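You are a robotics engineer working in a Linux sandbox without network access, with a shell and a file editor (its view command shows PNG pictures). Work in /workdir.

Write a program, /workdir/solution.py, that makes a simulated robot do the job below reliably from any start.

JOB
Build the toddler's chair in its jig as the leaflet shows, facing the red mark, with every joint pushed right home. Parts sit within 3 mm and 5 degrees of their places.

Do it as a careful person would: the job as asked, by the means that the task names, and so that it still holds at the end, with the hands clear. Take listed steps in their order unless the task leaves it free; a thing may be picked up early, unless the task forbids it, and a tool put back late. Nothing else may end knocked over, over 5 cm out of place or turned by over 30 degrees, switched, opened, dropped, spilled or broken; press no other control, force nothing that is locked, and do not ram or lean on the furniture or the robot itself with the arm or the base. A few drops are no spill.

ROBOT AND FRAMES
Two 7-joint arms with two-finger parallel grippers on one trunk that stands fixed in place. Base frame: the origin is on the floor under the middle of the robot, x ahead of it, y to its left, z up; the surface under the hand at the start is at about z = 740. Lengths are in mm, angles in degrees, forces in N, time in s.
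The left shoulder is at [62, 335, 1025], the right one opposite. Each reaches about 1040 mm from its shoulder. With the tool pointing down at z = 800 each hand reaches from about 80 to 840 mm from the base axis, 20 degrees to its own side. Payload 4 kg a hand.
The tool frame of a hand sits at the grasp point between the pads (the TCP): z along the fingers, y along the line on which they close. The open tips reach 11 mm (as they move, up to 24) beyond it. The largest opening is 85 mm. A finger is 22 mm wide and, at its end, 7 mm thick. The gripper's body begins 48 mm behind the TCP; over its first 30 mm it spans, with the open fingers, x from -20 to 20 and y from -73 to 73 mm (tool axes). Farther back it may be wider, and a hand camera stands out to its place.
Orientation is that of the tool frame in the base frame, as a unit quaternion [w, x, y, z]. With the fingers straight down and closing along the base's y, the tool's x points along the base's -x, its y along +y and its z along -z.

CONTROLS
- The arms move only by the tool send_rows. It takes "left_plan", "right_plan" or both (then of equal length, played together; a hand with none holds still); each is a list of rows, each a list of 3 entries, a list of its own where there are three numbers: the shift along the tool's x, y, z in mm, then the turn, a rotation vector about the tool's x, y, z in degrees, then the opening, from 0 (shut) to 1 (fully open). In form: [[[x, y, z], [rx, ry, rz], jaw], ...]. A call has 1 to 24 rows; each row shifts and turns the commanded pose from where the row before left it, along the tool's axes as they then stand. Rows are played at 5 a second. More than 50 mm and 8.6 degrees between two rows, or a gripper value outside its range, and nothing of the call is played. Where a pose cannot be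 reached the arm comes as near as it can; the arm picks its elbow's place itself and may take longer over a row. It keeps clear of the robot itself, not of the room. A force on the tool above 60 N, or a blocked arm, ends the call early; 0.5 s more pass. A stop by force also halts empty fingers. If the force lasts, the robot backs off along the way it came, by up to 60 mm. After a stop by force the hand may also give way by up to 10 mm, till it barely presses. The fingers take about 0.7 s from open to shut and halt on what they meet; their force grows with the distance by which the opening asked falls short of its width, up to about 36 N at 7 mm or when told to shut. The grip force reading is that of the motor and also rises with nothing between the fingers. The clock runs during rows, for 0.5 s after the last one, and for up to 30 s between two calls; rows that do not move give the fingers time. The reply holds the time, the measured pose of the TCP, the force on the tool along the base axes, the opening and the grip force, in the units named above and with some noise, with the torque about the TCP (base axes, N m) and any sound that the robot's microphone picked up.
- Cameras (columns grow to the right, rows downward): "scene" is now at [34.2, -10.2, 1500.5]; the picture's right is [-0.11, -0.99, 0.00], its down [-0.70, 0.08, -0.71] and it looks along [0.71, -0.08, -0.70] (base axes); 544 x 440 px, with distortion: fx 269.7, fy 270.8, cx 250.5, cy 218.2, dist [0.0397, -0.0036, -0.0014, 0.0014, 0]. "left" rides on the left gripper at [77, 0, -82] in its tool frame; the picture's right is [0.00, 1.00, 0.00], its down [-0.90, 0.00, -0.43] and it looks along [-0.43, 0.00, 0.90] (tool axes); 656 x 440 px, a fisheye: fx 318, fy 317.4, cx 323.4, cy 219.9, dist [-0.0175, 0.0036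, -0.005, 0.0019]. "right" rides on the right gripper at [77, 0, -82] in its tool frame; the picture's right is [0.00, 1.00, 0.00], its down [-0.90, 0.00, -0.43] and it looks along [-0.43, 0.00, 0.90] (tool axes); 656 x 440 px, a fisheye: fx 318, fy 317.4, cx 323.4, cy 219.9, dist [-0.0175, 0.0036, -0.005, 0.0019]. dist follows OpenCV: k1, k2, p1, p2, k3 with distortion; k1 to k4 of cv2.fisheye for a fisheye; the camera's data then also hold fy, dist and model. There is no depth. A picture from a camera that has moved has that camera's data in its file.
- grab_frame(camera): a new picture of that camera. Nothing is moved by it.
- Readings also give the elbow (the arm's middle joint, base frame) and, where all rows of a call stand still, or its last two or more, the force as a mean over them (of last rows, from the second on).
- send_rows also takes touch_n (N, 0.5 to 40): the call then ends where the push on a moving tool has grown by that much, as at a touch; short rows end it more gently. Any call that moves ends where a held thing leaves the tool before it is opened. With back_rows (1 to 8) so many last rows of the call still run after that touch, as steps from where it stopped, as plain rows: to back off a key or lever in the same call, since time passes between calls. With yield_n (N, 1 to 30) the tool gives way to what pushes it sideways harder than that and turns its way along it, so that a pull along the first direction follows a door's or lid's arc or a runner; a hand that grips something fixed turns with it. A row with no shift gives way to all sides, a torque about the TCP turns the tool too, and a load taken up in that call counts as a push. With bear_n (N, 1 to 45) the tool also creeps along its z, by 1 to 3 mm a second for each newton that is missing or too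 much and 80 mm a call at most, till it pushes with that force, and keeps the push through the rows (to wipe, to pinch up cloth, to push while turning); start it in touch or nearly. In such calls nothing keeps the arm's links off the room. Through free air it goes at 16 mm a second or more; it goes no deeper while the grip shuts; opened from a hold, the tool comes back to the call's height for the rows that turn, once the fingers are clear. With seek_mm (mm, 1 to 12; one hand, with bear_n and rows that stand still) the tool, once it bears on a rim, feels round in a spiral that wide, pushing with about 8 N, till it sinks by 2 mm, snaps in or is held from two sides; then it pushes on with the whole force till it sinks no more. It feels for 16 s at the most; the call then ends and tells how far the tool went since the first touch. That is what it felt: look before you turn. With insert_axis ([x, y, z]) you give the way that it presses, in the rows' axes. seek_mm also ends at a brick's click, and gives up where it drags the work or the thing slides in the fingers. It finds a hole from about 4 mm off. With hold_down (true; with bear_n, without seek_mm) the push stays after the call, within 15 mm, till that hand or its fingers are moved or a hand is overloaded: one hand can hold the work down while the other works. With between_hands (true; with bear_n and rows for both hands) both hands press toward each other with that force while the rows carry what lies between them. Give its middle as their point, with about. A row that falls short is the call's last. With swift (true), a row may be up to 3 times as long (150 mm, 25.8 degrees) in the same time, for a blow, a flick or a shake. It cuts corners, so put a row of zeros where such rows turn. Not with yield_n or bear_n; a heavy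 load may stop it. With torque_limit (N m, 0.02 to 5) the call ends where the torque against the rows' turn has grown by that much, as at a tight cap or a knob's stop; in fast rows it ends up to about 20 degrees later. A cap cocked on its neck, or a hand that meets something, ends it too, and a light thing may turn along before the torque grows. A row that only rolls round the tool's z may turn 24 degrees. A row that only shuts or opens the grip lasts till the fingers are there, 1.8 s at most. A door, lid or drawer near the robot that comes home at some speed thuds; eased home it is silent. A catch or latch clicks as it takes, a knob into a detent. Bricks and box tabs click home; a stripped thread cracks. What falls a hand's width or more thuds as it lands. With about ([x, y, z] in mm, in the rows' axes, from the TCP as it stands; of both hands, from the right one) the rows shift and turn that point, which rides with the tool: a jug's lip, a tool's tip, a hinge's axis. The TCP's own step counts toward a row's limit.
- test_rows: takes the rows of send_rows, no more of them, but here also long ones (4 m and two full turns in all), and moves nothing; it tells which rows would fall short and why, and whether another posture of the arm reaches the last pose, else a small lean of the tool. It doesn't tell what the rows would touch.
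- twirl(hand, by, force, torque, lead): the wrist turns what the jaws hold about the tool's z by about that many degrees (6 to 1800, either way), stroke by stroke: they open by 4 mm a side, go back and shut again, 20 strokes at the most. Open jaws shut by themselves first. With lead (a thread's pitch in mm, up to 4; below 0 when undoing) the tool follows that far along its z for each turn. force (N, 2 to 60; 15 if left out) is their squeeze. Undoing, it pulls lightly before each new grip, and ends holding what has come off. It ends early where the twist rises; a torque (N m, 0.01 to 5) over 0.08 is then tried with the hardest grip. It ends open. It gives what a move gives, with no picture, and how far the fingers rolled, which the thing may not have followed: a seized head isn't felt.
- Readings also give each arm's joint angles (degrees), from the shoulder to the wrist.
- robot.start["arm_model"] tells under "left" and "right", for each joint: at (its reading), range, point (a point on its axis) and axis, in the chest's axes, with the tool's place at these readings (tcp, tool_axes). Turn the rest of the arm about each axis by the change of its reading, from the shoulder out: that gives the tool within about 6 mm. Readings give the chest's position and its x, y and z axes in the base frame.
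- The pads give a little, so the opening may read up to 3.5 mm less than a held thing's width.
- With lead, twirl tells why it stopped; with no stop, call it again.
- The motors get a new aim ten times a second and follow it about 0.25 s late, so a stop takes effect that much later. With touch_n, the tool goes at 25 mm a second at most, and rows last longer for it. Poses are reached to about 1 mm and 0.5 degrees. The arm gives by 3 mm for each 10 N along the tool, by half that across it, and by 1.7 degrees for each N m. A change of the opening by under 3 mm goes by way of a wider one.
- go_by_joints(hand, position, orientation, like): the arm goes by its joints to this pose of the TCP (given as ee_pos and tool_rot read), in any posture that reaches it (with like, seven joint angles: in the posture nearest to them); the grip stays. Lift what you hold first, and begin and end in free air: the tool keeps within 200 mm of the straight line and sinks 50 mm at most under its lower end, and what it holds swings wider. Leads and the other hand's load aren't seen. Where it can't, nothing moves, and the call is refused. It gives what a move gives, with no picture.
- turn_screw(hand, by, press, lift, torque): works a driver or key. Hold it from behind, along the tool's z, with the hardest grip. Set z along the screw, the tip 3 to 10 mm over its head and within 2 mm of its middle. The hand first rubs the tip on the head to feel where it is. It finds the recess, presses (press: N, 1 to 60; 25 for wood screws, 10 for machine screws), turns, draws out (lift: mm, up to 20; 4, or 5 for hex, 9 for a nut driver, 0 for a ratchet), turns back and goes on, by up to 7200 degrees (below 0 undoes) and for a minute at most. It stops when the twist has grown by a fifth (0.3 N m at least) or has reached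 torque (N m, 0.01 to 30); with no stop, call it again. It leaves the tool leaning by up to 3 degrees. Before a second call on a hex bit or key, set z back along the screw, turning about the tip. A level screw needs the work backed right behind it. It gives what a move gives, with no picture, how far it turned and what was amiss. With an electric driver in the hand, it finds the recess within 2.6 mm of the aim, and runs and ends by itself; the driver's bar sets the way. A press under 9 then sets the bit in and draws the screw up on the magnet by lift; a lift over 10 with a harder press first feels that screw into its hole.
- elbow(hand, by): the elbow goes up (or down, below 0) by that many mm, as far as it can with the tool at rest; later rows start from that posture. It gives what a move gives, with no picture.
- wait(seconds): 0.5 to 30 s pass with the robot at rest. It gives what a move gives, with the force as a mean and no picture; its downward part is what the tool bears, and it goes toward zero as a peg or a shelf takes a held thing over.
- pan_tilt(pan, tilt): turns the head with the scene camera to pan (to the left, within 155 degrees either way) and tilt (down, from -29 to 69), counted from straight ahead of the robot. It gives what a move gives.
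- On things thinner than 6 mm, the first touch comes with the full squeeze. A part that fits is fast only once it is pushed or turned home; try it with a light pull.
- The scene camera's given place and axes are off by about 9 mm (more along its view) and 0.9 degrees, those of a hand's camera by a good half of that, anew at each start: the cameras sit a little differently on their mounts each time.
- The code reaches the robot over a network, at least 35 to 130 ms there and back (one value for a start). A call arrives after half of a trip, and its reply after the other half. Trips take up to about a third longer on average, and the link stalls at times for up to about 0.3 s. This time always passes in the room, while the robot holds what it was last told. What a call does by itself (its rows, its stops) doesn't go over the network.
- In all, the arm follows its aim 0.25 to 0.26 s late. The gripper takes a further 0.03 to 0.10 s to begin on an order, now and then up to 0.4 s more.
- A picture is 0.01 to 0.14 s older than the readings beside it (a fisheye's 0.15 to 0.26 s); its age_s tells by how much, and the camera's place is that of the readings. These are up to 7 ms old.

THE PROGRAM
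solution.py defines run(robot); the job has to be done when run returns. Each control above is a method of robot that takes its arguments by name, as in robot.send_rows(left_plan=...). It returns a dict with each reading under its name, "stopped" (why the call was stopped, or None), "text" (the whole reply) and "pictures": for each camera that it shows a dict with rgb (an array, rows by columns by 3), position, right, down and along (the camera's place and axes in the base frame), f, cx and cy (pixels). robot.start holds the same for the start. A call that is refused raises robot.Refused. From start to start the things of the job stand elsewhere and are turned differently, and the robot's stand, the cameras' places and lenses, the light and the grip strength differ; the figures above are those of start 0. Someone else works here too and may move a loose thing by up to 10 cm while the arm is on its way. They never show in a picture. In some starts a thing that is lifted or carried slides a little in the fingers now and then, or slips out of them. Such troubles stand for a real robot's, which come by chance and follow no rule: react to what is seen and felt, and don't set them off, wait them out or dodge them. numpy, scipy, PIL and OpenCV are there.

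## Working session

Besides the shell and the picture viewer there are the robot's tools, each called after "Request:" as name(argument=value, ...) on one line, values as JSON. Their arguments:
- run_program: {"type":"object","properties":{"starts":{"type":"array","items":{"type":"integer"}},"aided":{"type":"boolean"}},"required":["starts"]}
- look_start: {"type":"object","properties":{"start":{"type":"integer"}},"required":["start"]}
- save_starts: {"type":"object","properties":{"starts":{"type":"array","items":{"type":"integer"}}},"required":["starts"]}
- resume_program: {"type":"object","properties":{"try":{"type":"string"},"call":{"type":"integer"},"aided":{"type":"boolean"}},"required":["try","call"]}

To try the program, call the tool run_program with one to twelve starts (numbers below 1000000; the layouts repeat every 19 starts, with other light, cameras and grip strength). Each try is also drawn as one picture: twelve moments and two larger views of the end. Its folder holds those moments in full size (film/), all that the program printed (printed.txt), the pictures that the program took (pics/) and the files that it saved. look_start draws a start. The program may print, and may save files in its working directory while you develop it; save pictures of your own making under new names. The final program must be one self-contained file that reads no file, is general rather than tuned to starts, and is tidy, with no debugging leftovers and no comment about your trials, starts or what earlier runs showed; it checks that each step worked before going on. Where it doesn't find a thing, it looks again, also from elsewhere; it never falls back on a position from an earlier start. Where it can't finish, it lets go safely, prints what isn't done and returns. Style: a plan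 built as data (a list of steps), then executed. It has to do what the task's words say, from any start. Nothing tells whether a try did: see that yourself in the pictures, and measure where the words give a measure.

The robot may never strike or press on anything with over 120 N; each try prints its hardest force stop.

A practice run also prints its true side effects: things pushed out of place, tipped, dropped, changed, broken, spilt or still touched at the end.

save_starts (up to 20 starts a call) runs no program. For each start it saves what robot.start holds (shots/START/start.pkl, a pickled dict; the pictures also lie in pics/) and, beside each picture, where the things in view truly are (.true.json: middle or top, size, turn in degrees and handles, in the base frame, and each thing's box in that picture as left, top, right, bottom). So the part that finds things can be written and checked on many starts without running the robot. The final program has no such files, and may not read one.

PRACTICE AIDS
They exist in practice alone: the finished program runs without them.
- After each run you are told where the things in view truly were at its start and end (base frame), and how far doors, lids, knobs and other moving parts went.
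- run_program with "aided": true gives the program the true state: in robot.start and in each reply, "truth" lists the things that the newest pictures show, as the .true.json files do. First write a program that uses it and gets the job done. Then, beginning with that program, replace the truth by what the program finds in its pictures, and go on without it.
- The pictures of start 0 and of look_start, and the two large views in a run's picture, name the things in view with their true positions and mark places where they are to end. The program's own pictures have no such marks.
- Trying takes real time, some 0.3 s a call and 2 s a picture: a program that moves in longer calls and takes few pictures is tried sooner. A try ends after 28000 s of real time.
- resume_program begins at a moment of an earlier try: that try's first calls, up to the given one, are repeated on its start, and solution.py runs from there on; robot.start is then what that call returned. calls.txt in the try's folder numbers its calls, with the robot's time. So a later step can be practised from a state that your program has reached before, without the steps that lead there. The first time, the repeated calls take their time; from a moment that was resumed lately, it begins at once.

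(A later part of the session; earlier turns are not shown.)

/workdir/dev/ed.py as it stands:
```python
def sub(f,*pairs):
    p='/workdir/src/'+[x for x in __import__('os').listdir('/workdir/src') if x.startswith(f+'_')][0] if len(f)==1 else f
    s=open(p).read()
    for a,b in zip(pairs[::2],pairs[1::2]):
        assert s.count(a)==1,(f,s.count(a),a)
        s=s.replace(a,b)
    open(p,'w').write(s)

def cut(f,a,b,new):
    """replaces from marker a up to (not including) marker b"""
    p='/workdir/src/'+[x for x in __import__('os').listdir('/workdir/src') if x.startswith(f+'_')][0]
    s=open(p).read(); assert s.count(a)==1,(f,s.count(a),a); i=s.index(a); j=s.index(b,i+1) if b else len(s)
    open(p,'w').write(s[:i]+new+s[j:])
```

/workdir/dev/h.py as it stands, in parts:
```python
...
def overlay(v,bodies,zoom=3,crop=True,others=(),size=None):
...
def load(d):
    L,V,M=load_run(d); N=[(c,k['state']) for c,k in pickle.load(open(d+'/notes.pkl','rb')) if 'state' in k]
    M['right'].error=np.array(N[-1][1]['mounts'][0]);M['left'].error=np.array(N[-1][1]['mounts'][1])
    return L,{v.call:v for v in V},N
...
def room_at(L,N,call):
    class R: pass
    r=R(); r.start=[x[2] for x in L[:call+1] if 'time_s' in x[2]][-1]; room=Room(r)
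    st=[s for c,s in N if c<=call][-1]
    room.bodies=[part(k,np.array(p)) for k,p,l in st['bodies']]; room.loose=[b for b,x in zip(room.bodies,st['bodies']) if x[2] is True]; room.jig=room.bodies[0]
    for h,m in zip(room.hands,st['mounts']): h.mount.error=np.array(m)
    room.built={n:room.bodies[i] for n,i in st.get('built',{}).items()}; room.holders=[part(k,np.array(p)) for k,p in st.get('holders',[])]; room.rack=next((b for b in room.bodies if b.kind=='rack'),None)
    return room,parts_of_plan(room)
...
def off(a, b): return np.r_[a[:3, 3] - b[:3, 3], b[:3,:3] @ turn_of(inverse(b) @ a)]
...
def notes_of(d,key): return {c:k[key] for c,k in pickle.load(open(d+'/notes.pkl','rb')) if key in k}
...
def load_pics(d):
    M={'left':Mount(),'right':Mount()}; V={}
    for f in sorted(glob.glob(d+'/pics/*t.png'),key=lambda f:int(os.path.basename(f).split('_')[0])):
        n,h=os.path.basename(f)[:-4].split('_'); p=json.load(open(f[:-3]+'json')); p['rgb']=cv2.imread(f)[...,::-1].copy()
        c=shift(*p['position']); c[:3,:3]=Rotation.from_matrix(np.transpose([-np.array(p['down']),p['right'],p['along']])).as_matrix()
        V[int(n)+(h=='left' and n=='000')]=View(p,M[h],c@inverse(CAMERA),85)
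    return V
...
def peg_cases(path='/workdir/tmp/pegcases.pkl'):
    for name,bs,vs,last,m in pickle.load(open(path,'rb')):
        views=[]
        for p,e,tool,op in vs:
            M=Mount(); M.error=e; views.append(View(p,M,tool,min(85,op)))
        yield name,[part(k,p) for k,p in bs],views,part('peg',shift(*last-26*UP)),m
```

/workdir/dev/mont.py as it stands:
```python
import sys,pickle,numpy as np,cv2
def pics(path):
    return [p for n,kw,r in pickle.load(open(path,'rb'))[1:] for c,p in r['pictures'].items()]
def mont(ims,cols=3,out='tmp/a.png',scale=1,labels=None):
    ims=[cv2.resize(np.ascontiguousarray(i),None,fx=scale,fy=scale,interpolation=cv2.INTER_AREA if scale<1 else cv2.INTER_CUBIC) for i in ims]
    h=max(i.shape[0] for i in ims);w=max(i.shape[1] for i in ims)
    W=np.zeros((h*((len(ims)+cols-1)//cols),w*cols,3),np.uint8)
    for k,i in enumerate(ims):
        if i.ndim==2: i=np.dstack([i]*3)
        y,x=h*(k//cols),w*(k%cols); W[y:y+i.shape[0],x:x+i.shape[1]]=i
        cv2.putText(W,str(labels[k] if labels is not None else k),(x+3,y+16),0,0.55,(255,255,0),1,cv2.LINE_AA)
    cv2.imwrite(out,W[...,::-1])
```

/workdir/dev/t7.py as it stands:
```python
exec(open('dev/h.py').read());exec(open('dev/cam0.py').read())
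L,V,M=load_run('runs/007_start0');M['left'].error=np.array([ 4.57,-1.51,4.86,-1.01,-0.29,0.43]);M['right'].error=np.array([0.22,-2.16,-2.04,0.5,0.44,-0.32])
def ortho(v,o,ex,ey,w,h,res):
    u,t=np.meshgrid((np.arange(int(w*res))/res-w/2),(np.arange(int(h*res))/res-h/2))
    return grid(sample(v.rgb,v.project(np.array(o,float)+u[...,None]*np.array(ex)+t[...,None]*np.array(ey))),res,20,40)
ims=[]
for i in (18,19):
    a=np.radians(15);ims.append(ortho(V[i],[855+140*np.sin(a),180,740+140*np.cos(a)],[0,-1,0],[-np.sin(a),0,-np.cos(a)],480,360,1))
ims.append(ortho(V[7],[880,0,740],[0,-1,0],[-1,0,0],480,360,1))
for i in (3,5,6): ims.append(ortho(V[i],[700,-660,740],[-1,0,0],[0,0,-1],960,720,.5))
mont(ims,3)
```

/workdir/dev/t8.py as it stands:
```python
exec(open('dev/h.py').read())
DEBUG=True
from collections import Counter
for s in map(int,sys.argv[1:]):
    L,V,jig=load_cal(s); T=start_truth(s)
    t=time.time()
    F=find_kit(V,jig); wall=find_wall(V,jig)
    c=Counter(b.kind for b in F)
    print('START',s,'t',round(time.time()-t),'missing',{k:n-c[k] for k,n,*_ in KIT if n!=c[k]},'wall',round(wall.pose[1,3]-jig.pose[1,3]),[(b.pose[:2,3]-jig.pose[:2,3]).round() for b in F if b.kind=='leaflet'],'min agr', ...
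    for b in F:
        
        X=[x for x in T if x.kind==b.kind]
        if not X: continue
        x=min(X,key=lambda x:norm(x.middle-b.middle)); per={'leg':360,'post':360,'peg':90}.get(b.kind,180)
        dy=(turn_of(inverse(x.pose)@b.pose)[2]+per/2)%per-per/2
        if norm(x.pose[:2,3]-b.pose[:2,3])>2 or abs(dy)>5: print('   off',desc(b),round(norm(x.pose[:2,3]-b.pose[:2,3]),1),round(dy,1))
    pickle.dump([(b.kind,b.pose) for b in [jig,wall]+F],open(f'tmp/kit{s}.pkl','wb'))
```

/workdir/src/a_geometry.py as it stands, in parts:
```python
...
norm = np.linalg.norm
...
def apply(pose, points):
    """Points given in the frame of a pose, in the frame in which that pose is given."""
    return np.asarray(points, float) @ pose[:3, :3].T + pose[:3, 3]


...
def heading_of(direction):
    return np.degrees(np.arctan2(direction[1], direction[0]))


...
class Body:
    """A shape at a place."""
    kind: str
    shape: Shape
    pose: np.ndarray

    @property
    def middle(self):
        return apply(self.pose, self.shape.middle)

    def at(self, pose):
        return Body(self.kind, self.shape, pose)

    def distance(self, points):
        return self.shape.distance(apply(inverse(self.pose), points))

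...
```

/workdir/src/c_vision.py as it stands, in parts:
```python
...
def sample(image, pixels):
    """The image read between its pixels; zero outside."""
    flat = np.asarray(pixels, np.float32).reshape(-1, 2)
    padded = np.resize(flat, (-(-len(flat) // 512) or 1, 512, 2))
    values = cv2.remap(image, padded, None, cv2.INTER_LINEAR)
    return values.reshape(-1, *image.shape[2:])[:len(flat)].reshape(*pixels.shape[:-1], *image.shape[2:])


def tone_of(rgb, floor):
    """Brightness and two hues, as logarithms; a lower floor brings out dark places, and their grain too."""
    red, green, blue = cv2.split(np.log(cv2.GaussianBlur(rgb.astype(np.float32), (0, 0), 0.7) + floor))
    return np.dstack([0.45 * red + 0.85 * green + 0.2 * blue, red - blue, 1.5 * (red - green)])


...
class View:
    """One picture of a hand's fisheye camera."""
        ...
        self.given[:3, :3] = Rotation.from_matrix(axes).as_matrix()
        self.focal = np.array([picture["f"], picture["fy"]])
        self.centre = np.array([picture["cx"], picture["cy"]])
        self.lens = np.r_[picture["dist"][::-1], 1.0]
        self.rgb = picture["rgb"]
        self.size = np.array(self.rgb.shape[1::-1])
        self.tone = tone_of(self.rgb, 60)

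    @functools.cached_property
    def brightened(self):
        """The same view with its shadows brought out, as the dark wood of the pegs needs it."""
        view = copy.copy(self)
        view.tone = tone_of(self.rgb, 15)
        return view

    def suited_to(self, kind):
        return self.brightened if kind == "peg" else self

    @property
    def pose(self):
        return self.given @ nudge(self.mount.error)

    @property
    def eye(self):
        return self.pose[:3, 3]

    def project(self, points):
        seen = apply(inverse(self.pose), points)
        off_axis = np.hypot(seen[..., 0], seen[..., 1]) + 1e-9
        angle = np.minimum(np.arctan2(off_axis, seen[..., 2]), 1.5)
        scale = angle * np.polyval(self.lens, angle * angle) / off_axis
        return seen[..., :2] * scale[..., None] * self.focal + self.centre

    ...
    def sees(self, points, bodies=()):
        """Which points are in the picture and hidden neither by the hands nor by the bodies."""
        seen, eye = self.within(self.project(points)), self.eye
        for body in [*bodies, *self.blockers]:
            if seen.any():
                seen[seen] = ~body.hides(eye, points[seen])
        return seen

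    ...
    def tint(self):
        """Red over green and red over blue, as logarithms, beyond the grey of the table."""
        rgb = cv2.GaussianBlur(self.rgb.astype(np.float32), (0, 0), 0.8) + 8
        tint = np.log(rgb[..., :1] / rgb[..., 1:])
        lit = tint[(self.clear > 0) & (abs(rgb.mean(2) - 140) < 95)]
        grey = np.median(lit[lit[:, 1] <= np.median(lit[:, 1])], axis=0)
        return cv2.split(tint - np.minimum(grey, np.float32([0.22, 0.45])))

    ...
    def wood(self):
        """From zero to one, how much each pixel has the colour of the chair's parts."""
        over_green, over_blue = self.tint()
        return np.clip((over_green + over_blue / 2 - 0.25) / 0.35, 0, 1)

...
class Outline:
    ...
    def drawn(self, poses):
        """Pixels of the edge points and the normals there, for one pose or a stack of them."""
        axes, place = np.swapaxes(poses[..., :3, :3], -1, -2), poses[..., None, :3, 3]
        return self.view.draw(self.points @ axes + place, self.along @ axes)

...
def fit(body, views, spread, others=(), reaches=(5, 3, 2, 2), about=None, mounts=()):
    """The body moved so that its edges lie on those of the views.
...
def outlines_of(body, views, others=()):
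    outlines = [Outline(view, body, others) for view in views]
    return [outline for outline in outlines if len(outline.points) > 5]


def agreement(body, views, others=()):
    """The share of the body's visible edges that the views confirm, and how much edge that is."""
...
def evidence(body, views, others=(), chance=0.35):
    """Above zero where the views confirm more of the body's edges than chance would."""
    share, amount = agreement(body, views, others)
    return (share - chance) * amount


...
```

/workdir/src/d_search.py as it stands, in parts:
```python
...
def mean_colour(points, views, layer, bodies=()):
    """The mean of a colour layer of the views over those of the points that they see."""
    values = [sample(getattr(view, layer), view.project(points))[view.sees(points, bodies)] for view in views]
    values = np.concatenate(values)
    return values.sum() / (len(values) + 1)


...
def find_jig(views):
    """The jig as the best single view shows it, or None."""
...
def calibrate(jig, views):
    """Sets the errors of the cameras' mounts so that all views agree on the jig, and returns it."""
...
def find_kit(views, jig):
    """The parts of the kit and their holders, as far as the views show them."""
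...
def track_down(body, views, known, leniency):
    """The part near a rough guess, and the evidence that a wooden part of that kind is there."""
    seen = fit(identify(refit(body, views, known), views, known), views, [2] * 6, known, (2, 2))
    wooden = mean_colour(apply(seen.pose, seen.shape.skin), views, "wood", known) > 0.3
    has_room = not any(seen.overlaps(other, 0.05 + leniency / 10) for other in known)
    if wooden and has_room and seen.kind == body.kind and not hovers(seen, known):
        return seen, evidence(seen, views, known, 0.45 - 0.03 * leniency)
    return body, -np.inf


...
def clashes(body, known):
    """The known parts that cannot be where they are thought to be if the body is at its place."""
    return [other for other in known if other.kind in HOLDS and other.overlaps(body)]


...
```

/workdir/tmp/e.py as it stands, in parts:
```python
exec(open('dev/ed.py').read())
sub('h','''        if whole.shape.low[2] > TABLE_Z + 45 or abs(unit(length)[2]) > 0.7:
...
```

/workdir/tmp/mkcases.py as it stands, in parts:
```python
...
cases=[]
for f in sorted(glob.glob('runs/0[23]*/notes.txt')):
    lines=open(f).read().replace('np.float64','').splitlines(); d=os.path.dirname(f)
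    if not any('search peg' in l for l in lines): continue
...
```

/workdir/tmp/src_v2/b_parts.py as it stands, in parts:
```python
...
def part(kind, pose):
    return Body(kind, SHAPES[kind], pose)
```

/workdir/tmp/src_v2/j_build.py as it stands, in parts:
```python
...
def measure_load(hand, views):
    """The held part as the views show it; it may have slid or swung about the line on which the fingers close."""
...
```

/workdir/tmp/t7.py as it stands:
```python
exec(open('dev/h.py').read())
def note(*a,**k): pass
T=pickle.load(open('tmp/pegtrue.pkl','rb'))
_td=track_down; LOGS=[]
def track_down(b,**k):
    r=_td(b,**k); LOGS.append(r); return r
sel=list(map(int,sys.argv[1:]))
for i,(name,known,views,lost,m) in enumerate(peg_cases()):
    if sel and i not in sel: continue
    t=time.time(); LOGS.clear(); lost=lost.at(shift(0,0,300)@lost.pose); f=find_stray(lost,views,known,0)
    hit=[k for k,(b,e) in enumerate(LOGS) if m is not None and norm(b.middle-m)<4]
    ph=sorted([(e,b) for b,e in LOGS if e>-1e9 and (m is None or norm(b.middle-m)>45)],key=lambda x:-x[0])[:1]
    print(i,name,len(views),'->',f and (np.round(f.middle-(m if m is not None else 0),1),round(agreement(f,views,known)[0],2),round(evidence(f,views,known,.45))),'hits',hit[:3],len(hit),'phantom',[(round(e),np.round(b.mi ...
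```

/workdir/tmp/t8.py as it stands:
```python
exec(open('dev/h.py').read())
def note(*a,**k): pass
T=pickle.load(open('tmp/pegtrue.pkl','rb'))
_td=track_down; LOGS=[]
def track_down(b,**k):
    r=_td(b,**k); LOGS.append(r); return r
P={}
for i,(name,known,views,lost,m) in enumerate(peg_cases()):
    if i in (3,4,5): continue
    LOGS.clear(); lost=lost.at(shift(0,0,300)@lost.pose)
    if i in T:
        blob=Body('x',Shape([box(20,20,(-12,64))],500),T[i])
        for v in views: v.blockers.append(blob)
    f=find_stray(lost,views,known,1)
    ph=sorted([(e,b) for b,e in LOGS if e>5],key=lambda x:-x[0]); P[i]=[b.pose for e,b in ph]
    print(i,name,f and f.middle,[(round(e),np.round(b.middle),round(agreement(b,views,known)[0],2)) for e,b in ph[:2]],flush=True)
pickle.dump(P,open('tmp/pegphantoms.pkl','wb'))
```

```bash
cd /workdir; export OMP_NUM_THREADS=1; sed -i 's/(-12,64))\],500)/(-12,64))],10)/' tmp/t8.py; python tmp/t8.py | sed 's/np.float64//g; s/array//g'
```

```text
0 020_start18:499 None [(25, ([ 702., -225.,  776.]), (0.54))]
1 022_start6:397 None [(24, ([ 507., -135.,  908.]), (0.48))]
2 023_start15:364 [ 681.41 -171.27  776.99] [(42, ([ 681., -171.,  777.]), (0.56)), (13, ([ 826., -293.,  796.]), (0.47))]
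6 028_start21:445 None []
7 028_start21:468 [ 773.02 -269.44  791.11] [(31, ([ 773., -269.,  795.]), (0.56)), (5, ([ 774., -277.,  797.]), (0.44))]
8 028_start21:489 None []
9 028_start23:491 None [(15, ([302., 599., 744.]), (0.51)), (11, ([303., 598., 745.]), (0.48))]
10 028_start23:584 None [(17, ([526., -60., 909.]), (0.49))]
11 028_start30:512 [ 736.81 -213.12  791.16] [(34, ([ 737., -213.,  795.]), (0.53)), (29, ([ 736., -218.,  795.]), (0.52))]
12 029_start40:541 None [(18, ([ 772., -263.,  800.]), (0.52)), (17, ([ 771., -268.,  802.]), (0.52))]
13 029_start41:436 None []
14 029_start42:731 None []
15 029_start44:506 [ 726.23 -288.47  752.92] [(53, ([ 726., -289.,  753.]), (0.54)), (44, ([ 727., -289.,  753.]), (0.53))]
16 029_start45:549 [ 670.6  -158.2   786.97] [(65, ([ 671., -158.,  791.]), (0.6)), (49, ([ 671., -146.,  790.]), (0.55))]
17 029_start45:574 None [(19, ([ 732., -136.,  780.]), (0.48)), (19, ([ 723., -152.,  784.]), (0.48))]
18 031_start47:398 None [(13, ([ 668., -313.,  753.]), (0.53))]
19 031_start48:494 None [(13, ([ 815., -168.,  760.]), (0.5))]
20 031_start49:417 None [(19, ([705.,   4., 854.]), (0.68)), (15, ([705.,   3., 856.]), (0.65))]
21 033_start52:674 None [(11, ([ 821., -380.,  757.]), (0.58))]
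22 033_start54:388 None [(11, ([ 727., -292.,  780.]), (0.46)), (7, ([ 726., -261.,  777.]), (0.45))]
23 033_start55:390 [ 733.97 -384.22  889.32] [(34, ([ 734., -384.,  895.]), (0.6)), (33, ([ 734., -383.,  899.]), (0.58))]
24 033_start56:519 None [(33, ([ 664., -271.,  796.]), (0.52)), (33, ([ 664., -271.,  797.]), (0.52))]
25 033_start56:545 None [(23, ([ 664., -297.,  788.]), (0.5)), (21, ([ 672., -297.,  781.]), (0.49))]
26 038_start77:615 None [(6, ([ 761., -420.,  866.]), (0.45))]
27 039_start89:556 None []
28 039_start89:604 None [(21, ([714.,  97., 900.]), (0.48)), (15, ([714.,  91., 902.]), (0.46))]
29 039_start89:760 None [(26, ([837., -94., 755.]), (0.49)), (23, ([838., -92., 753.]), (0.49))]
30 111a None []
31 111b None []
32 111c None [(8, ([ 727., -208.,  790.]), (0.49)), (7, ([ 726., -208.,  790.]), (0.48))]
```

```bash
cd /workdir; export OMP_NUM_THREADS=1; cat > tmp/t9.py <<'E'
exec(open('dev/h.py').read())
T=pickle.load(open('tmp/pegtrue.pkl','rb')); P=pickle.load(open('tmp/pegphantoms.pkl','rb'))
def stands_out(body, views, others):
    """The share of a body's outline at which the views show something clearly lighter beside it than most of it is."""
    lighter = []
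    for outline in outlines_of(body, views, others):
        view, skin = outline.view, apply(body.pose, body.shape.core)
        green = np.float32(view.rgb[..., 1])
        pixels, normal = (values[outline.contour] for values in outline.drawn(body.pose))
        outward = normal * np.sign(((pixels - view.project(body.middle)) * normal).sum(1, keepdims=True))
        own = sample(green, view.project(skin[view.sees(skin, others)]))
        if len(own) and len(pixels):
            lighter += list(sample(green, pixels + 3 * outward)[:,None] > np.outer([1.0,1.15,1.3], np.percentile(own, [50,80])).ravel())
    return np.mean(lighter,0)
for i,(name,known,views,lost,m) in enumerate(peg_cases()):
    ph=[stands_out(part('peg',p),views,known) for p in P.get(i,[])]
    print(i,stands_out(part('peg',T[i]),views,known) if i in T else None, np.max(ph,0) if ph else '')
E
python tmp/t9.py
```

```text
0 [1.   0.94 0.92 0.8  0.81 0.71] [0.68 0.55 0.49 0.38 0.35 0.27]
1 [1. 1. 1. 1. 1. 1.] [0.58 0.38 0.18 0.03 0.   0.  ]
2 [1.   1.   1.   0.97 0.95 0.85] [0.74 0.59 0.55 0.29 0.34 0.2 ]
3 None 
4 None 
5 None 
6 [0.74 0.72 0.69 0.68 0.67 0.65] 
7 [0.76 0.75 0.72 0.71 0.7  0.69] [0.56 0.42 0.39 0.21 0.31 0.07]
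8 [0.75 0.72 0.71 0.7  0.69 0.68] 
9 [0.76 0.66 0.74 0.63 0.71 0.6 ] [0.84 0.79 0.79 0.78 0.79 0.78]
10 [0.95 0.95 0.95 0.81 0.81 0.73] [0.88 0.4  0.69 0.02 0.47 0.01]
11 [0.82 0.74 0.78 0.66 0.72 0.61] [0.73 0.52 0.5  0.2  0.19 0.09]
12 [0.68 0.67 0.66 0.66 0.64 0.63] [0.74 0.61 0.71 0.58 0.59 0.57]
13 [0.96 0.93 0.93 0.87 0.87 0.77] 
14 [0.9  0.79 0.78 0.7  0.66 0.63] 
15 [0.82 0.76 0.8  0.71 0.76 0.61] [0.91 0.71 0.81 0.53 0.64 0.43]
16 [0.99 0.95 0.91 0.82 0.77 0.72] [0.64 0.34 0.59 0.23 0.59 0.2 ]
17 [1.   0.99 0.99 0.97 0.98 0.96] [0.63 0.6  0.56 0.49 0.37 0.33]
18 [0.98 0.96 0.93 0.83 0.8  0.74] [0.65 0.48 0.45 0.34 0.38 0.09]
19 [0.92 0.81 0.78 0.72 0.73 0.62] [0.92 0.83 0.89 0.63 0.7  0.34]
20 [1.   0.94 1.   0.81 0.97 0.64] [0.79 0.65 0.55 0.48 0.48 0.36]
21 [0.94 0.84 0.86 0.76 0.8  0.61] [0.5  0.29 0.34 0.07 0.22 0.01]
22 [0.96 0.88 0.88 0.86 0.86 0.82] [0.85 0.79 0.64 0.55 0.47 0.37]
23 [0.94 0.87 0.9  0.81 0.85 0.72] [0.56 0.38 0.35 0.3  0.29 0.24]
24 [0.96 0.93 0.9  0.87 0.83 0.8 ] [0.62 0.47 0.44 0.26 0.37 0.14]
25 [0.99 0.92 0.87 0.71 0.69 0.55] [0.82 0.69 0.52 0.49 0.49 0.47]
26 [1.   1.   1.   1.   1.   0.99] [0.82 0.41 0.76 0.19 0.61 0.03]
27 None 
28 None [0.78 0.58 0.56 0.16 0.34 0.08]
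29 [0.99 0.84 0.98 0.83 0.96 0.8 ] [0.94 0.56 0.86 0.42 0.76 0.26]
30 [1.   0.99 0.99 0.9  0.94 0.79] 
31 [1.   0.99 1.   0.92 0.95 0.8 ] 
32 [1.   0.99 0.99 0.95 0.96 0.86] [0.53 0.45 0.36 0.34 0.34 0.31]
```

```bash
cd /workdir; export OMP_NUM_THREADS=1; cat > tmp/t9.py <<'E'
exec(open('dev/h.py').read())
T=pickle.load(open('tmp/pegtrue.pkl','rb')); P=pickle.load(open('tmp/pegphantoms.pkl','rb'))
def hue(body, views, others):
    out=[]
    for k in (2.0,2.1,2.2):
        for v in views:
            g,b=v.tint(); v.dark=np.clip((k*g-b)/0.1+0.5,0,1)*v.wood
        pts=apply(body.pose,body.shape.core)
        out.append(mean_colour(pts,views,'dark',others)/mean_colour(pts,views,'wood',others))
    return np.array(out)
for i,(name,known,views,lost,m) in enumerate(peg_cases()):
    ph=[hue(part('peg',p),views,known) for p in P.get(i,[])[:4]]
    print(i,hue(part('peg',T[i]),views,known) if i in T else None, np.max(ph,0) if ph else '')
E
python tmp/t9.py
```

```text
0 [0.96 0.99 1.  ] [0. 0. 0.]
1 [1. 1. 1.] [0.01 0.03 0.06]
2 [1. 1. 1.] [0.   0.   0.01]
3 None 
4 None 
5 None 
6 [0.99 0.99 1.  ] 
7 [0.99 0.99 0.99] [0.   0.04 0.12]
8 [0.99 0.99 0.99] 
9 [0.97 0.99 1.  ] [0.61 0.79 0.89]
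10 [0.85 0.94 0.98] [0.02 0.08 0.18]
11 [0.97 0.99 0.99] [0. 0. 0.]
12 [1. 1. 1.] [0.   0.01 0.05]
13 [0.91 0.95 0.98] 
14 [1. 1. 1.] 
15 [0.95 0.98 0.99] [0.   0.   0.01]
16 [0.99 1.   1.  ] [0.   0.   0.01]
17 [0.99 1.   1.  ] [0.   0.   0.01]
18 [0.99 1.   1.  ] [0. 0. 0.]
19 [0.88 0.94 0.97] [0. 0. 0.]
20 [1. 1. 1.] [0.03 0.08 0.15]
21 [1. 1. 1.] [0.01 0.04 0.11]
22 [0.89 0.95 0.98] [0.08 0.22 0.42]
23 [0.92 0.97 0.99] [0.18 0.27 0.37]
24 [0.99 1.   1.  ] [0.12 0.18 0.27]
25 [0.97 0.99 1.  ] [0.04 0.09 0.19]
26 [0.98 1.   1.  ] [0. 0. 0.]
27 None 
28 None [0.03 0.08 0.17]
29 [0.91 0.94 0.94] [1. 1. 1.]
30 [1. 1. 1.] 
31 [0.96 0.98 0.98] 
32 [0.97 0.99 0.99] [0. 0. 0.]
```

```bash
cd /workdir; export OMP_NUM_THREADS=1; python - <<'E'
exec(open('dev/ed.py').read())
cut('c','''    @functools.cached_property
    def brightened(self):''','''    @property
    def pose(self):''','''    @functools.cached_property
    def for_pegs(self):
        """The same view with its shadows brought out, and with only the pegs' redder wood counting as wood."""
        view, (over_green, over_blue) = copy.copy(self), self.tint()
        view.tone = tone_of(self.rgb, 15)
        view.wood = self.wood * np.clip((2.1 * over_green - over_blue) / 0.1 + 0.5, 0, 1)
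        return view

    def suited_to(self, kind):
        return self.for_pegs if kind == "peg" else self

''')
sub('d','''    wooden = mean_colour(apply(seen.pose, seen.shape.skin), views, "wood", known) > 0.3
''','''    skin = apply(seen.pose, seen.shape.skin)
    wooden = mean_colour(skin, [view.suited_to(seen.kind) for view in views], "wood", known) > 0.3
''')
E
sed -i "s/round(evidence(f,views,known,.45)))/round(evidence(f,views,known,.45)),round(mean_colour(apply(f.pose,f.shape.skin),[v.for_pegs for v in views],'wood',known),2))/" tmp/t7.py;  python tmp/t7.py | sed 's/np.float[0-9]*//g; s/array//g'
```

```text
0 020_start18:499 3 -> (([ 0.1, -0.4, -0.9]), (0.87), 83, (0.69)) hits [1, 2, 3] 10 phantom [] 4
1 022_start6:397 4 -> (([-0.1, -0.1,  0. ]), (0.77), 86, (0.72)) hits [1, 2, 3] 9 phantom [] 6
2 023_start15:364 4 -> (([-0. , -0.7, -0. ]), (0.66), 61, (0.66)) hits [1, 2, 3] 7 phantom [] 4
3 023_start15:390 15 -> (([604.3, -65.5, 930.7]), (0.75), 261, (0.63)) hits [] 0 phantom [(262, ([604., -66., 931.]), (0.75))] 26
4 023_start15:441 15 -> (([604.3, -65.6, 930.7]), (0.67), 190, (0.69)) hits [] 0 phantom [(219, ([604., -66., 931.]), (0.7))] 22
5 023_start15:492 15 -> (([604.1, -65.7, 930.8]), (0.68), 159, (0.67)) hits [] 0 phantom [(165, ([604., -66., 931.]), (0.69))] 16
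6 028_start21:445 3 -> (([-0.8, -0.8,  0. ]), (0.72), 59, (0.51)) hits [1, 2, 3] 9 phantom [] 3
7 028_start21:468 3 -> (([-0.3, -0.5,  0. ]), (0.69), 56, (0.51)) hits [1, 2, 3] 8 phantom [] 3
8 028_start21:489 3 -> (([0.3, 0. , 0. ]), (0.71), 59, (0.51)) hits [1, 2, 3] 8 phantom [] 3
9 028_start23:491 14 -> (([-0.6, -0. , -0.2]), (0.67), 158, (0.71)) hits [5, 10, 12] 9 phantom [] 21
10 028_start23:584 3 -> (([-0.3, -0.4, -0.2]), (0.77), 72, (0.66)) hits [1, 2, 3] 7 phantom [] 3
11 028_start30:512 4 -> (([ 0.2, -0.8,  0.1]), (0.72), 101, (0.75)) hits [1, 2, 3] 8 phantom [] 5
12 029_start40:541 3 -> (([ 0.2,  0. , -0. ]), (0.8), 84, (0.49)) hits [1, 2, 3] 6 phantom [] 2
13 029_start41:436 4 -> (([ 0.3, -0.3,  0.1]), (0.8), 141, (0.6)) hits [1, 2, 3] 7 phantom [] 5
14 029_start42:731 4 -> (([-0.5, -0.1, -0. ]), (0.76), 71, (0.5)) hits [1, 2, 3] 8 phantom [] 3
15 029_start44:506 15 -> (([ 0.3,  0.2, -0.1]), (0.68), 256, (0.71)) hits [1, 2, 3] 16 phantom [] 28
16 029_start45:549 4 -> (([-0.1, -0.3,  0. ]), (0.86), 133, (0.7)) hits [1, 2, 3] 8 phantom [] 4
17 029_start45:574 4 -> (([0.4, 0.3, 0. ]), (0.86), 126, (0.63)) hits [1, 2, 3] 8 phantom [] 4
18 031_start47:398 3 -> (([1. , 1.6, 0. ]), (0.75), 40, (0.59)) hits [1, 2, 3] 6 phantom [] 2
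19 031_start48:494 3 -> (([-0.3,  0.5, -0.7]), (0.73), 79, (0.61)) hits [1, 2, 3] 7 phantom [] 3
20 031_start49:417 4 -> (([0.5, 0.5, 0. ]), (0.79), 68, (0.62)) hits [1, 2, 3] 9 phantom [] 4
21 033_start52:674 4 -> (([0. , 0.6, 0. ]), (0.78), 83, (0.6)) hits [1, 2, 3] 9 phantom [] 5
22 033_start54:388 4 -> (([0.4, 0.9, 0. ]), (0.74), 75, (0.7)) hits [1, 2, 3] 7 phantom [] 4
23 033_start55:390 4 -> (([ 0.2, -0.2, -0.4]), (0.73), 123, (0.77)) hits [1, 2, 3] 7 phantom [] 5
24 033_start56:519 4 -> (([0. , 0.2, 0. ]), (0.81), 95, (0.53)) hits [1, 2, 3] 10 phantom [] 5
25 033_start56:545 4 -> (([-0.1,  0.6,  0. ]), (0.81), 101, (0.77)) hits [1, 2, 3] 13 phantom [] 6
26 038_start77:615 4 -> (([-0.1,  0.4, -0. ]), (0.81), 69, (0.57)) hits [1, 2, 3] 9 phantom [] 5
27 039_start89:556 14 -> None hits [] 0 phantom [(25, ([456.,  92., 785.]), (0.64))] 28
28 039_start89:604 4 -> None hits [] 0 phantom [] 4
29 039_start89:760 14 -> (([-0.2,  0. ,  0. ]), (0.74), 107, (0.67)) hits [1, 2, 3] 13 phantom [(13, ([456.,  92., 784.]), (0.57))] 21
30 111a 3 -> None hits [] 0 phantom [] 1
31 111b 14 -> (([ 0.5, -2.1,  0. ]), (0.6), 54, (0.81)) hits [1, 2, 3] 10 phantom [] 19
32 111c 4 -> (([ 0. , -2.3,  0. ]), (0.71), 36, (0.84)) hits [1, 2, 4] 6 phantom [] 2
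```

```bash
cd /workdir; export OMP_NUM_THREADS=1; python tmp/t8.py | sed 's/np.float64//g; s/array//g'
```

```text
0 020_start18:499 None []
1 022_start6:397 None []
2 023_start15:364 None []
6 028_start21:445 None []
7 028_start21:468 None []
8 028_start21:489 None []
9 028_start23:491 None []
10 028_start23:584 None []
11 028_start30:512 None []
12 029_start40:541 None []
13 029_start41:436 None []
14 029_start42:731 None []
15 029_start44:506 None [(20, ([454., -82., 786.]), (0.51)), (13, ([765., 717., 768.]), (0.54))]
16 029_start45:549 None []
17 029_start45:574 None []
18 031_start47:398 None []
19 031_start48:494 None []
20 031_start49:417 None []
21 033_start52:674 None []
22 033_start54:388 None []
23 033_start55:390 None []
24 033_start56:519 None []
25 033_start56:545 None []
26 038_start77:615 None []
27 039_start89:556 [455.72  92.39 780.61] [(29, ([456.,  92., 785.]), (0.64)), (23, ([456.,  93., 784.]), (0.63))]
28 039_start89:604 None []
29 039_start89:760 None [(21, ([456.,  92., 784.]), (0.59)), (21, ([458., 128., 792.]), (0.64))]
30 111a None []
31 111b None []
32 111c None []
```

```bash
cd /workdir; export OMP_NUM_THREADS=1; cat > tmp/t10.py <<'E'
exec(open('dev/h.py').read())
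P=pickle.load(open('tmp/pegphantoms.pkl','rb')); ims=[]
for i,(name,known,views,lost,m) in enumerate(peg_cases()):
    for p in P.get(i,[])[:1]:
        b=part('peg',p)
        for v in views:
            if agreement(b,[v],known)[1]>10: ims.append(overlay(v,[b],5,True,known,(300,200)))
mont(ims,4)
E
python tmp/t10.py
cat > tmp/t11.py <<'E'
exec(open('dev/h.py').read())
def note(*a,**k): pass
new=View.suited_to; old=lambda s,k:s
for d in sorted(glob.glob('runs/03[3-9]*'))[::2]:
    if not os.path.exists(d+'/notes.pkl'): continue
    try: L,V,N=load(d)
    except Exception as e: print(d,'skip'); continue
    lines=[l for l in open(d+'/notes.txt') if '== left peg' in l or '== right peg' in l or '== left post' in l]
    out=[]
    for l in lines[:3]:
        c=int(l[1:l.index(']')]); room,steps=room_at(L,N,c); v=V[min(k for k in V if k>c)]
        known=[b for b in room.bodies if b.kind!='peg']
        for h in room.holders:
            if h.kind=='peg':
                occ=any(norm(b.middle-h.middle)<5 for b in room.loose); r=[]
                for f in (old,new):
                    View.suited_to=f; s=fit(h,[v],[1.5,1.5,0,0,0,0],known); r.append((s,agreement(s,[v],known)[0],evidence(s,[v],known,0.45)))
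                out.append(f"{'IN' if occ else 'empty'} {r[0][1]:.2f}>{r[1][1]:.2f} e{r[1][2]:.0f}"+(f" d{norm(r[0][0].middle-r[1][0].middle):.1f}" if occ else ''))
    print(d[5:],' | '.join(sorted(out)))
    out=[]
    for c,(kind,th,seen) in notes_of(d,'held').items():
        if kind=='peg' and c in V:
            room,steps=room_at(L,N,c); hand=[h for h in room.hands if h.name==V[c].hand][0]; hand.held=part('peg',th); r=[]
            if norm(hand.load.middle)>60: continue
            for f in (old,new):
                View.suited_to=f; s=measure_load(hand,[V[c]]); r.append((s,agreement(s,[V[c]],room.bodies)[0]))
            out.append(f'{r[0][1]:.2f}>{r[1][1]:.2f} {np.round(off(r[1][0].pose,r[0][0].pose),1)}')
    print('     held',' | '.join(out[:3]),flush=True)
E
python tmp/t11.py
```

```text
033_start52 IN 0.55>0.62 e9 d0.1 | IN 0.56>0.59 e9 d0.1 | IN 0.66>0.69 e15 d0.1 | empty 0.00>0.00 e-0 | empty 0.00>0.00 e-0 | empty 0.34>0.33 e-7Traceback (most recent call last):
  File "/workdir/tmp/t11.py", line 26, in <module>
    View.suited_to=f; s=measure_load(hand,[V[c]]); r.append((s,agreement(s,[V[c]],room.bodies)[0]))
                        ~~~~~~~~~~~~^^^^^^^^^^^^^
  File "/workdir/src/j_build.py", line 147, in measure_load
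    note('held', hand.opening, off(seen.pose, thought.pose), np.round(shares, 2).tolist(), truth_off(seen), held=(seen.kind, thought.pose, seen.pose))
                                                                                           ^^^^^^^^^
NameError: name 'truth_off' is not defined
```

View /workdir/tmp/a.png

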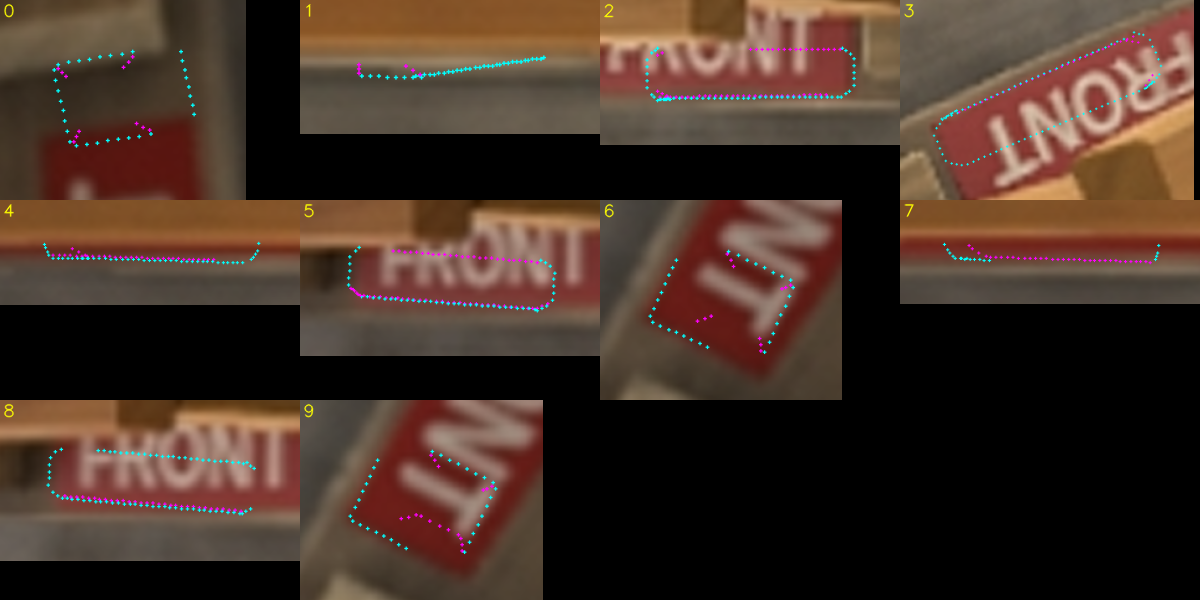

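```bash
cd /workdir; export OMP_NUM_THREADS=1; python - <<'E'
exec(open('dev/ed.py').read())
sub('c','view.wood = self.wood * np.clip(','view.wood = self.wood * (1 - self.red) * np.clip(')
E
sed -i 's/^def note(\*a,\*\*k): pass/def note(*a,**k): pass\ntruth_off=lambda b:0/' tmp/t11.py; python tmp/t11.py; sed -i 's/if i in (3,4,5): continue/if i not in (9,15,27,29,31): continue/' tmp/t8.py;  python tmp/t8.py | sed 's/np.float64//g; s/array//g';  python tmp/t7.py 6 12 14 24 27 31 32 | sed 's/np.float[0-9]*//g; s/array//g'
```

```text
033_start52 IN 0.55>0.62 e9 d0.1 | IN 0.56>0.59 e9 d0.1 | IN 0.66>0.69 e15 d0.1 | empty 0.00>0.00 e-0 | empty 0.00>0.00 e-0 | empty 0.34>0.33 e-7
     held 0.71>0.77 [ 0.  -0.  -0.1 -0.   0.   0. ] | 0.66>0.72 [-0.1 -0.7 -0.  -1.   0.1  0. ]
033_start54 IN 0.63>0.67 e8 d0.1 | IN 0.64>0.66 e11 d0.1 | IN 0.65>0.69 e15 d0.1 | empty 0.09>0.10 e-31 | empty 0.31>0.37 e-7 | empty 0.40>0.41 e-2
     held 0.61>0.68 [ 0.2 -0.  -0.  -0.   0.1  0. ] | 0.37>0.52 [  0.4  16.5 -13.5  14.2  -0.   -0. ]
033_start56 IN 0.57>0.64 e9 d0.1 | IN 0.59>0.62 e9 d0.1 | IN 0.69>0.74 e19 d0.1 | empty 0.08>0.07 e-23 | empty 0.13>0.16 e-16 | empty 0.52>0.61 e8
     held 0.69>0.65 [-0.  -0.  -0.2  0.2 -0.  -0. ] | 0.70>0.79 [ 0.2 -0.  -0.1  0.2  0.1 -0. ]
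runs/034_start53 skip
036_start61 IN 0.49>0.58 e6 d0.2 | IN 0.54>0.59 e8 d0.1 | IN 0.58>0.65 e12 d0.1 | empty 0.38>0.40 e-2 | empty 0.38>0.40 e-3 | empty 0.41>0.43 e-1
     held 0.62>0.68 [-0.  -0.  -0.1 -0.   0.   0. ] | 0.71>0.76 [-0.   0.2 -0.1  0.2  0.   0. ]
036_start65 IN 0.62>0.62 e12 d0.1 | IN 0.64>0.72 e14 d0.1 | IN 0.66>0.71 e15 d0.1 | empty 0.35>0.42 e-1 | empty 0.37>0.42 e-1 | empty 0.38>0.37 e-4
     held 0.74>0.76 [ 0. -0. -0. -0.  0. -0.] | 0.73>0.71 [-0.   0.3 -0.2  0.3  0.  -0. ]
036_start71 IN 0.58>0.67 e12 d0.1 | IN 0.61>0.67 e14 d0.1 | IN 0.65>0.70 e12 d0.1 | empty 0.30>0.32 e-5 | empty 0.57>0.53 e2 | empty 0.64>0.67 e3
     held 0.55>0.56 [ 0.  -0.3 -0.2 -0.3  0.  -0. ] | 0.58>0.64 [ 0.1  0.1 -0.   0.2 -0.   0. ]
038_start76 IN 0.54>0.60 e9 d0.1 | IN 0.63>0.67 e14 d0.1 | IN 0.63>0.68 e15 d0.1 | empty 0.28>0.36 e-3 | empty 0.43>0.46 e0 | empty 0.70>0.73 e14
     held 0.63>0.67 [-0.  0. -0.  0.  0. -0.] | 0.64>0.69 [ 0.   0.1 -0.1  0.2  0.  -0. ] | 0.67>0.72 [-0.   0.1 -0.   0.2 -0.  -0. ]
038_start80 IN 0.53>0.58 e8 d0.2 | IN 0.60>0.64 e10 d0.1 | IN 0.63>0.67 e14 d0.1 | empty 0.35>0.36 e-5 | empty 0.36>0.42 e-1 | empty 0.38>0.41 e-1
     held 0.60>0.66 [-0.1 -0.1 -0.  -0.   0.1  0. ] | 0.64>0.68 [-0.  -0.1  0.  -0.   0.1 -0. ] | 0.71>0.76 [-0.   0.2 -0.1  0.2  0.   0. ]
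039_start79 IN 0.61>0.64 e12 d0.1 | IN 0.61>0.67 e8 d0.1 | IN 0.64>0.69 e15 d0.1 | empty 0.34>0.35 e-5 | empty 0.41>0.45 e0 | empty 0.44>0.44 e-0
     held 0.69>0.75 [-0.2 -0.  -0.1 -0.   0.2 -0. ] | 0.66>0.72 [ 0.   0.2 -0.1  0.2 -0.   0. ]
039_start82 IN 0.61>0.66 e13 d0.1 | IN 0.72>0.77 e22 d0.1 | IN 0.74>0.76 e21 d0.1 | empty 0.35>0.35 e-5 | empty 0.39>0.42 e-1 | empty 0.43>0.47 e1
     held 0.75>0.77 [-0.2  0.  -0.   0.   0.3  0. ] | 0.72>0.76 [-0.   0.1 -0.   0.1 -0.   0. ]
039_start89 IN 0.56>0.68 e12 d0.2 | IN 0.58>0.68 e12 d0.2 | IN 0.59>0.64 e10 d0.0 | IN 0.64>0.68 e11 d0.1
     held 0.65>0.74 [-0.2  0.  -0.1  0.   0.3 -0. ] | 0.63>0.73 [-0.2  0.  -0.1  0.1  0.2  0. ] | 0.55>0.66 [-0.1 -0.  -0.1  0.   0.1  0. ]
9 028_start23:491 None []
15 029_start44:506 None []
27 039_start89:556 [455.72  92.39 780.61] [(29, ([456.,  92., 785.]), (0.64)), (23, ([456.,  93., 784.]), (0.63))]
29 039_start89:760 None [(21, ([456.,  92., 784.]), (0.59)), (19, ([456.,  93., 784.]), (0.57))]
31 111b None []
6 028_start21:445 3 -> (([-0.8, -0.8,  0. ]), (0.72), 59, (0.51)) hits [1, 2, 3] 9 phantom [] 3
12 029_start40:541 3 -> (([ 0.2,  0. , -0. ]), (0.8), 84, (0.49)) hits [1, 2, 3] 6 phantom [] 2
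14 029_start42:731 4 -> (([-0.5, -0.1, -0. ]), (0.76), 71, (0.5)) hits [1, 2, 3] 8 phantom [] 4
24 033_start56:519 4 -> (([0. , 0.2, 0. ]), (0.81), 95, (0.53)) hits [1, 2, 3] 10 phantom [] 5
27 039_start89:556 14 -> None hits [] 0 phantom [(25, ([456.,  92., 785.]), (0.64))] 30
31 111b 14 -> (([ 0.5, -2.1,  0. ]), (0.6), 54, (0.81)) hits [1, 2, 3] 10 phantom [] 24
32 111c 4 -> (([ 0. , -2.3,  0. ]), (0.71), 36, (0.84)) hits [1, 2, 4] 6 phantom [] 3
```

```bash
cd /workdir; export OMP_NUM_THREADS=1; cat > tmp/t10.py <<'E'
exec(open('dev/h.py').read())
P=pickle.load(open('tmp/pegphantoms.pkl','rb')); ims=[]
for i,(name,known,views,lost,m) in enumerate(peg_cases()):
    for p in P.get(i,[])[:1]:
        b=part('peg',p); pts=apply(p,b.shape.skin)
        print(i,mean_colour(pts,[v.for_pegs for v in views],'wood',known))
        for v in views:
            s=v.sees(pts,known)
            if s.sum()>20: print('  ',s.sum(),[round(float(mean_colour(pts,[x],l,known)),2) for x,l in ((v,'wood'),(v,'red'),(v.for_pegs,'wood'))],[np.percentile(sample(t,v.project(pts[s])),[25,50,75]) for t in v.tint()])
E
python tmp/t10.py
```

```text
27 0.38017708
   291 [0.72, 0.0, 0.72] [array([0.25, 0.31, 0.49]), array([0.37, 0.44, 0.72])]
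   686 [0.67, 0.22, 0.45] [array([0.22, 0.35, 0.46]), array([0.25, 0.41, 0.49])]
   700 [0.9, 0.74, 0.17] [array([0.58, 0.8 , 0.98]), array([0.65, 0.89, 1.09])]
29 0.35835847
   303 [0.74, 0.16, 0.58] [array([0.23, 0.35, 0.57]), array([0.37, 0.49, 0.71])]
   688 [0.72, 0.3, 0.42] [array([0.26, 0.39, 0.54]), array([0.29, 0.46, 0.59])]
   700 [0.89, 0.69, 0.2] [array([0.52, 0.75, 0.96]), array([0.59, 0.84, 1.05])]
```

```bash
cd /workdir; export OMP_NUM_THREADS=1; cat > tmp/t12.py <<'E'
exec(open('dev/h.py').read())
new=View.suited_to; old=lambda s,k:s
for i,(name,known,views,lost,m) in enumerate(peg_cases()):
    if not ':' in name: continue
    d,c=name.split(':'); N=[(c,k['state']) for c,k in pickle.load(open('runs/'+d+'/notes.pkl','rb')) if 'state' in k]
    st=[s for cc,s in N if cc<=int(c)][-1]; out=[]
    for k,p in st.get('holders',[]):
        if k=='peg':
            h=part(k,np.array(p)); occ=bool(clashes(h,known)); kn=[b for b in known if b.kind!='peg']; r=[]
            for f in (old,new):
                View.suited_to=f; s=fit(h,views,[1.5,1.5,0,0,0,0],kn); r.append((agreement(s,views,kn)[0],evidence(s,views,kn,0.45)))
            out.append(f"{'IN' if occ else 'empty'} {r[0][0]:.2f}>{r[1][0]:.2f} e{r[1][1]:.0f} w{mean_colour(apply(s.pose,s.shape.skin),[v.for_pegs for v in views],'wood',kn):.2f}")
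    print(i,name,' | '.join(sorted(out)))
E
python tmp/t12.py
```

```text
0 020_start18:499 empty 0.20>0.25 e-17 w0.00 | empty 0.21>0.25 e-18 w0.00
1 022_start6:397 empty 0.20>0.26 e-22 w0.00 | empty 0.22>0.26 e-22 w0.00
2 023_start15:364 IN 0.67>0.75 e37 w0.47 | empty 0.26>0.28 e-15 w0.01
3 023_start15:390 empty 0.19>0.23 e-53 w0.01 | empty 0.20>0.24 e-50 w0.00
4 023_start15:441 empty 0.21>0.25 e-45 w0.00 | empty 0.25>0.29 e-38 w0.00
5 023_start15:492 empty 0.18>0.22 e-48 w0.00 | empty 0.26>0.29 e-27 w0.00
6 028_start21:445 empty 0.14>0.18 e-23 w0.00 | empty 0.24>0.29 e-13 w0.00
7 028_start21:468 empty 0.23>0.23 e-19 w0.00 | empty 0.25>0.27 e-16 w0.00
8 028_start21:489 empty 0.21>0.23 e-19 w0.00 | empty 0.25>0.24 e-19 w0.00
9 028_start23:491 IN 0.70>0.76 e56 w0.57 | empty 0.23>0.28 e-28 w0.00
10 028_start23:584 empty 0.27>0.33 e-11 w0.00 | empty 0.28>0.32 e-12 w0.00
11 028_start30:512 empty 0.17>0.21 e-29 w0.02 | empty 0.22>0.27 e-22 w0.00
12 029_start40:541 empty 0.34>0.36 e-8 w0.00 | empty 0.35>0.36 e-5 w0.00
13 029_start41:436 IN 0.71>0.79 e29 w0.57 | empty 0.20>0.26 e-13 w0.00
14 029_start42:731 IN 0.70>0.74 e31 w0.50 | empty 0.35>0.37 e-10 w0.00
15 029_start44:506 IN 0.74>0.81 e64 w0.55 | empty 0.25>0.30 e-22 w0.00
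16 029_start45:549 empty 0.15>0.18 e-30 w0.00 | empty 0.17>0.19 e-34 w0.01
17 029_start45:574 empty 0.18>0.20 e-24 w0.00 | empty 0.26>0.26 e-16 w0.03
18 031_start47:398 empty 0.16>0.19 e-24 w0.00 | empty 0.18>0.21 e-21 w0.00
19 031_start48:494 IN 0.66>0.74 e17 w0.50 | empty 0.19>0.25 e-12 w0.00
20 031_start49:417 empty 0.24>0.26 e-19 w0.00 | empty 0.26>0.30 e-16 w0.03
21 033_start52:674 empty 0.28>0.30 e-16 w0.00 | empty 0.32>0.31 e-13 w0.00
22 033_start54:388 empty 0.29>0.31 e-15 w0.00 | empty 0.30>0.35 e-12 w0.35
23 033_start55:390 empty 0.21>0.25 e-21 w0.00 | empty 0.22>0.26 e-21 w0.00
24 033_start56:519 IN 0.74>0.79 e38 w0.48 | empty 0.21>0.23 e-17 w0.01
25 033_start56:545 empty 0.27>0.29 e-18 w0.00 | empty 0.34>0.35 e-12 w0.01
26 038_start77:615 empty 0.21>0.26 e-23 w0.00 | empty 0.23>0.28 e-20 w0.00
27 039_start89:556 IN 0.06>0.11 e-90 w0.00 | empty 0.11>0.16 e-63 w0.00
28 039_start89:604 empty 0.06>0.12 e-35 w0.00 | empty 0.07>0.14 e-35 w0.00
29 039_start89:760 empty 0.07>0.13 e-60 w0.00 | empty 0.11>0.15 e-43 w0.00
```

```bash
cd /workdir; export OMP_NUM_THREADS=1; cat > tmp/t13.py <<'E'
exec(open('dev/h.py').read())
KIT=[k for k in KIT if k[0] in ('stand','post','peg','leaflet')]
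C={}
for s in range(95,113):
    d=glob.glob(f'runs/04*_start{s}')[0]; V=load_pics(d); views=list(V.values())[:11]; t=time.time()
    jig=calibrate(find_jig(views[:2]),views); kit=find_kit(views,jig); C[s]=(jig.pose,[v.mount.error for v in views[:2]],[(b.kind,b.pose) for b in kit])
    print(s,s%19,[b.kind[:2] for b in kit],[round(evidence(b,views,[x for x in kit if x is not b])) for b in kit[3:]],[(np.round(b.pose[:2,3]-jig.pose[:2,3]),round(heading_of(b.pose[:3,0])),round(agreement(b,views)[0],2)) for b in kit if b.kind=='leaflet'],round(time.time()-t),flush=True)
    pickle.dump(C,open('tmp/cal95.pkl','wb'))
E
python tmp/t13.py | sed 's/np.float[0-9]*//g; s/array//g'
```

```text
95 0 ['st', 'po', 'po', 'pe', 'pe', 'le'] [42, 40, 84] [(([275., 219.]), 3, (0.53))] 20
96 1 ['st', 'po', 'po', 'pe', 'pe', 'le'] [49, 45, 76] [(([277., 222.]), 2, (0.51))] 20
97 2 ['st', 'po', 'po', 'pe', 'pe', 'le'] [49, 49, 93] [(([258., 168.]), -1, (0.5))] 18
98 3 ['st', 'po', 'po', 'pe', 'pe', 'le'] [55, 52, 44] [(([264., 186.]), -2, (0.42))] 19
99 4 ['st', 'po', 'po', 'pe', 'pe', 'le'] [70, 68, 94] [(([289., 199.]), 0, (0.54))] 19
100 5 ['st', 'po', 'po', 'pe', 'pe', 'le'] [70, 68, 91] [(([287., 160.]), -2, (0.52))] 19
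101 6 ['st', 'po', 'po', 'pe', 'pe', 'le'] [51, 43, 64] [(([259., 252.]), 0, (0.47))] 18
102 7 ['st', 'po', 'po', 'pe', 'pe', 'le'] [68, 60, 127] [(([288., 200.]), 0, (0.59))] 18
103 8 ['st', 'po', 'po', 'pe', 'pe', 'le'] [61, 56, 109] [(([283., 238.]), 0, (0.56))] 17
104 9 ['st', 'po', 'po', 'pe', 'pe', 'le'] [44, 43, 95] [(([267., 289.]), -3, (0.53))] 16
105 10 ['st', 'po', 'po', 'pe', 'pe', 'le'] [52, 50, 70] [(([288., 201.]), 0, (0.48))] 16
106 11 ['st', 'po', 'po', 'pe', 'pe', 'le'] [31, 22, 90] [(([283., 253.]), -1, (0.54))] 15
107 12 ['st', 'po', 'po', 'pe', 'pe', 'le'] [48, 48, 121] [(([266., 296.]), -2, (0.6))] 15
108 13 ['st', 'po', 'po', 'pe', 'pe', 'le'] [79, 63, 97] [(([271., 193.]), 1, (0.53))] 18
109 14 ['st', 'po', 'po', 'pe', 'pe', 'le'] [42, 33, 56] [(([278., 277.]), 1, (0.48))] 17
110 15 ['st', 'po', 'po', 'pe', 'pe', 'le'] [60, 55, 104] [(([288., 199.]), 0, (0.56))] 21
111 16 ['st', 'po', 'po', 'pe', 'pe', 'le'] [50, 47, 43] [(([268., 223.]), -1, (0.43))] 19
112 17 ['st', 'po', 'po', 'pe', 'pe', 'le'] [73, 56, 91] [(([271., 178.]), 4, (0.53))] 18
```

```bash
cd /workdir; export OMP_NUM_THREADS=1; cat > tmp/t14.py <<'E'
exec(open('dev/h.py').read())
C=pickle.load(open('tmp/cal95.pkl','rb')); ims=[]; labs=[]
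for s in (98,101,111,102):
    d=glob.glob(f'runs/04*_start{s}')[0]; V=load_pics(d); views=list(V.values())[:11]
    views[0].mount.error,views[1].mount.error=C[s][1]; b=part(*C[s][2][-1])
    vs=sorted(views,key=lambda v:-agreement(b,[v])[1])[:3]
    ims+=[overlay(v,[b],2,False) for v in vs]; labs+=[s]*3
mont(ims,3,scale=0.45,labels=labs)
E
python tmp/t14.py
```

```text
(no output)
```

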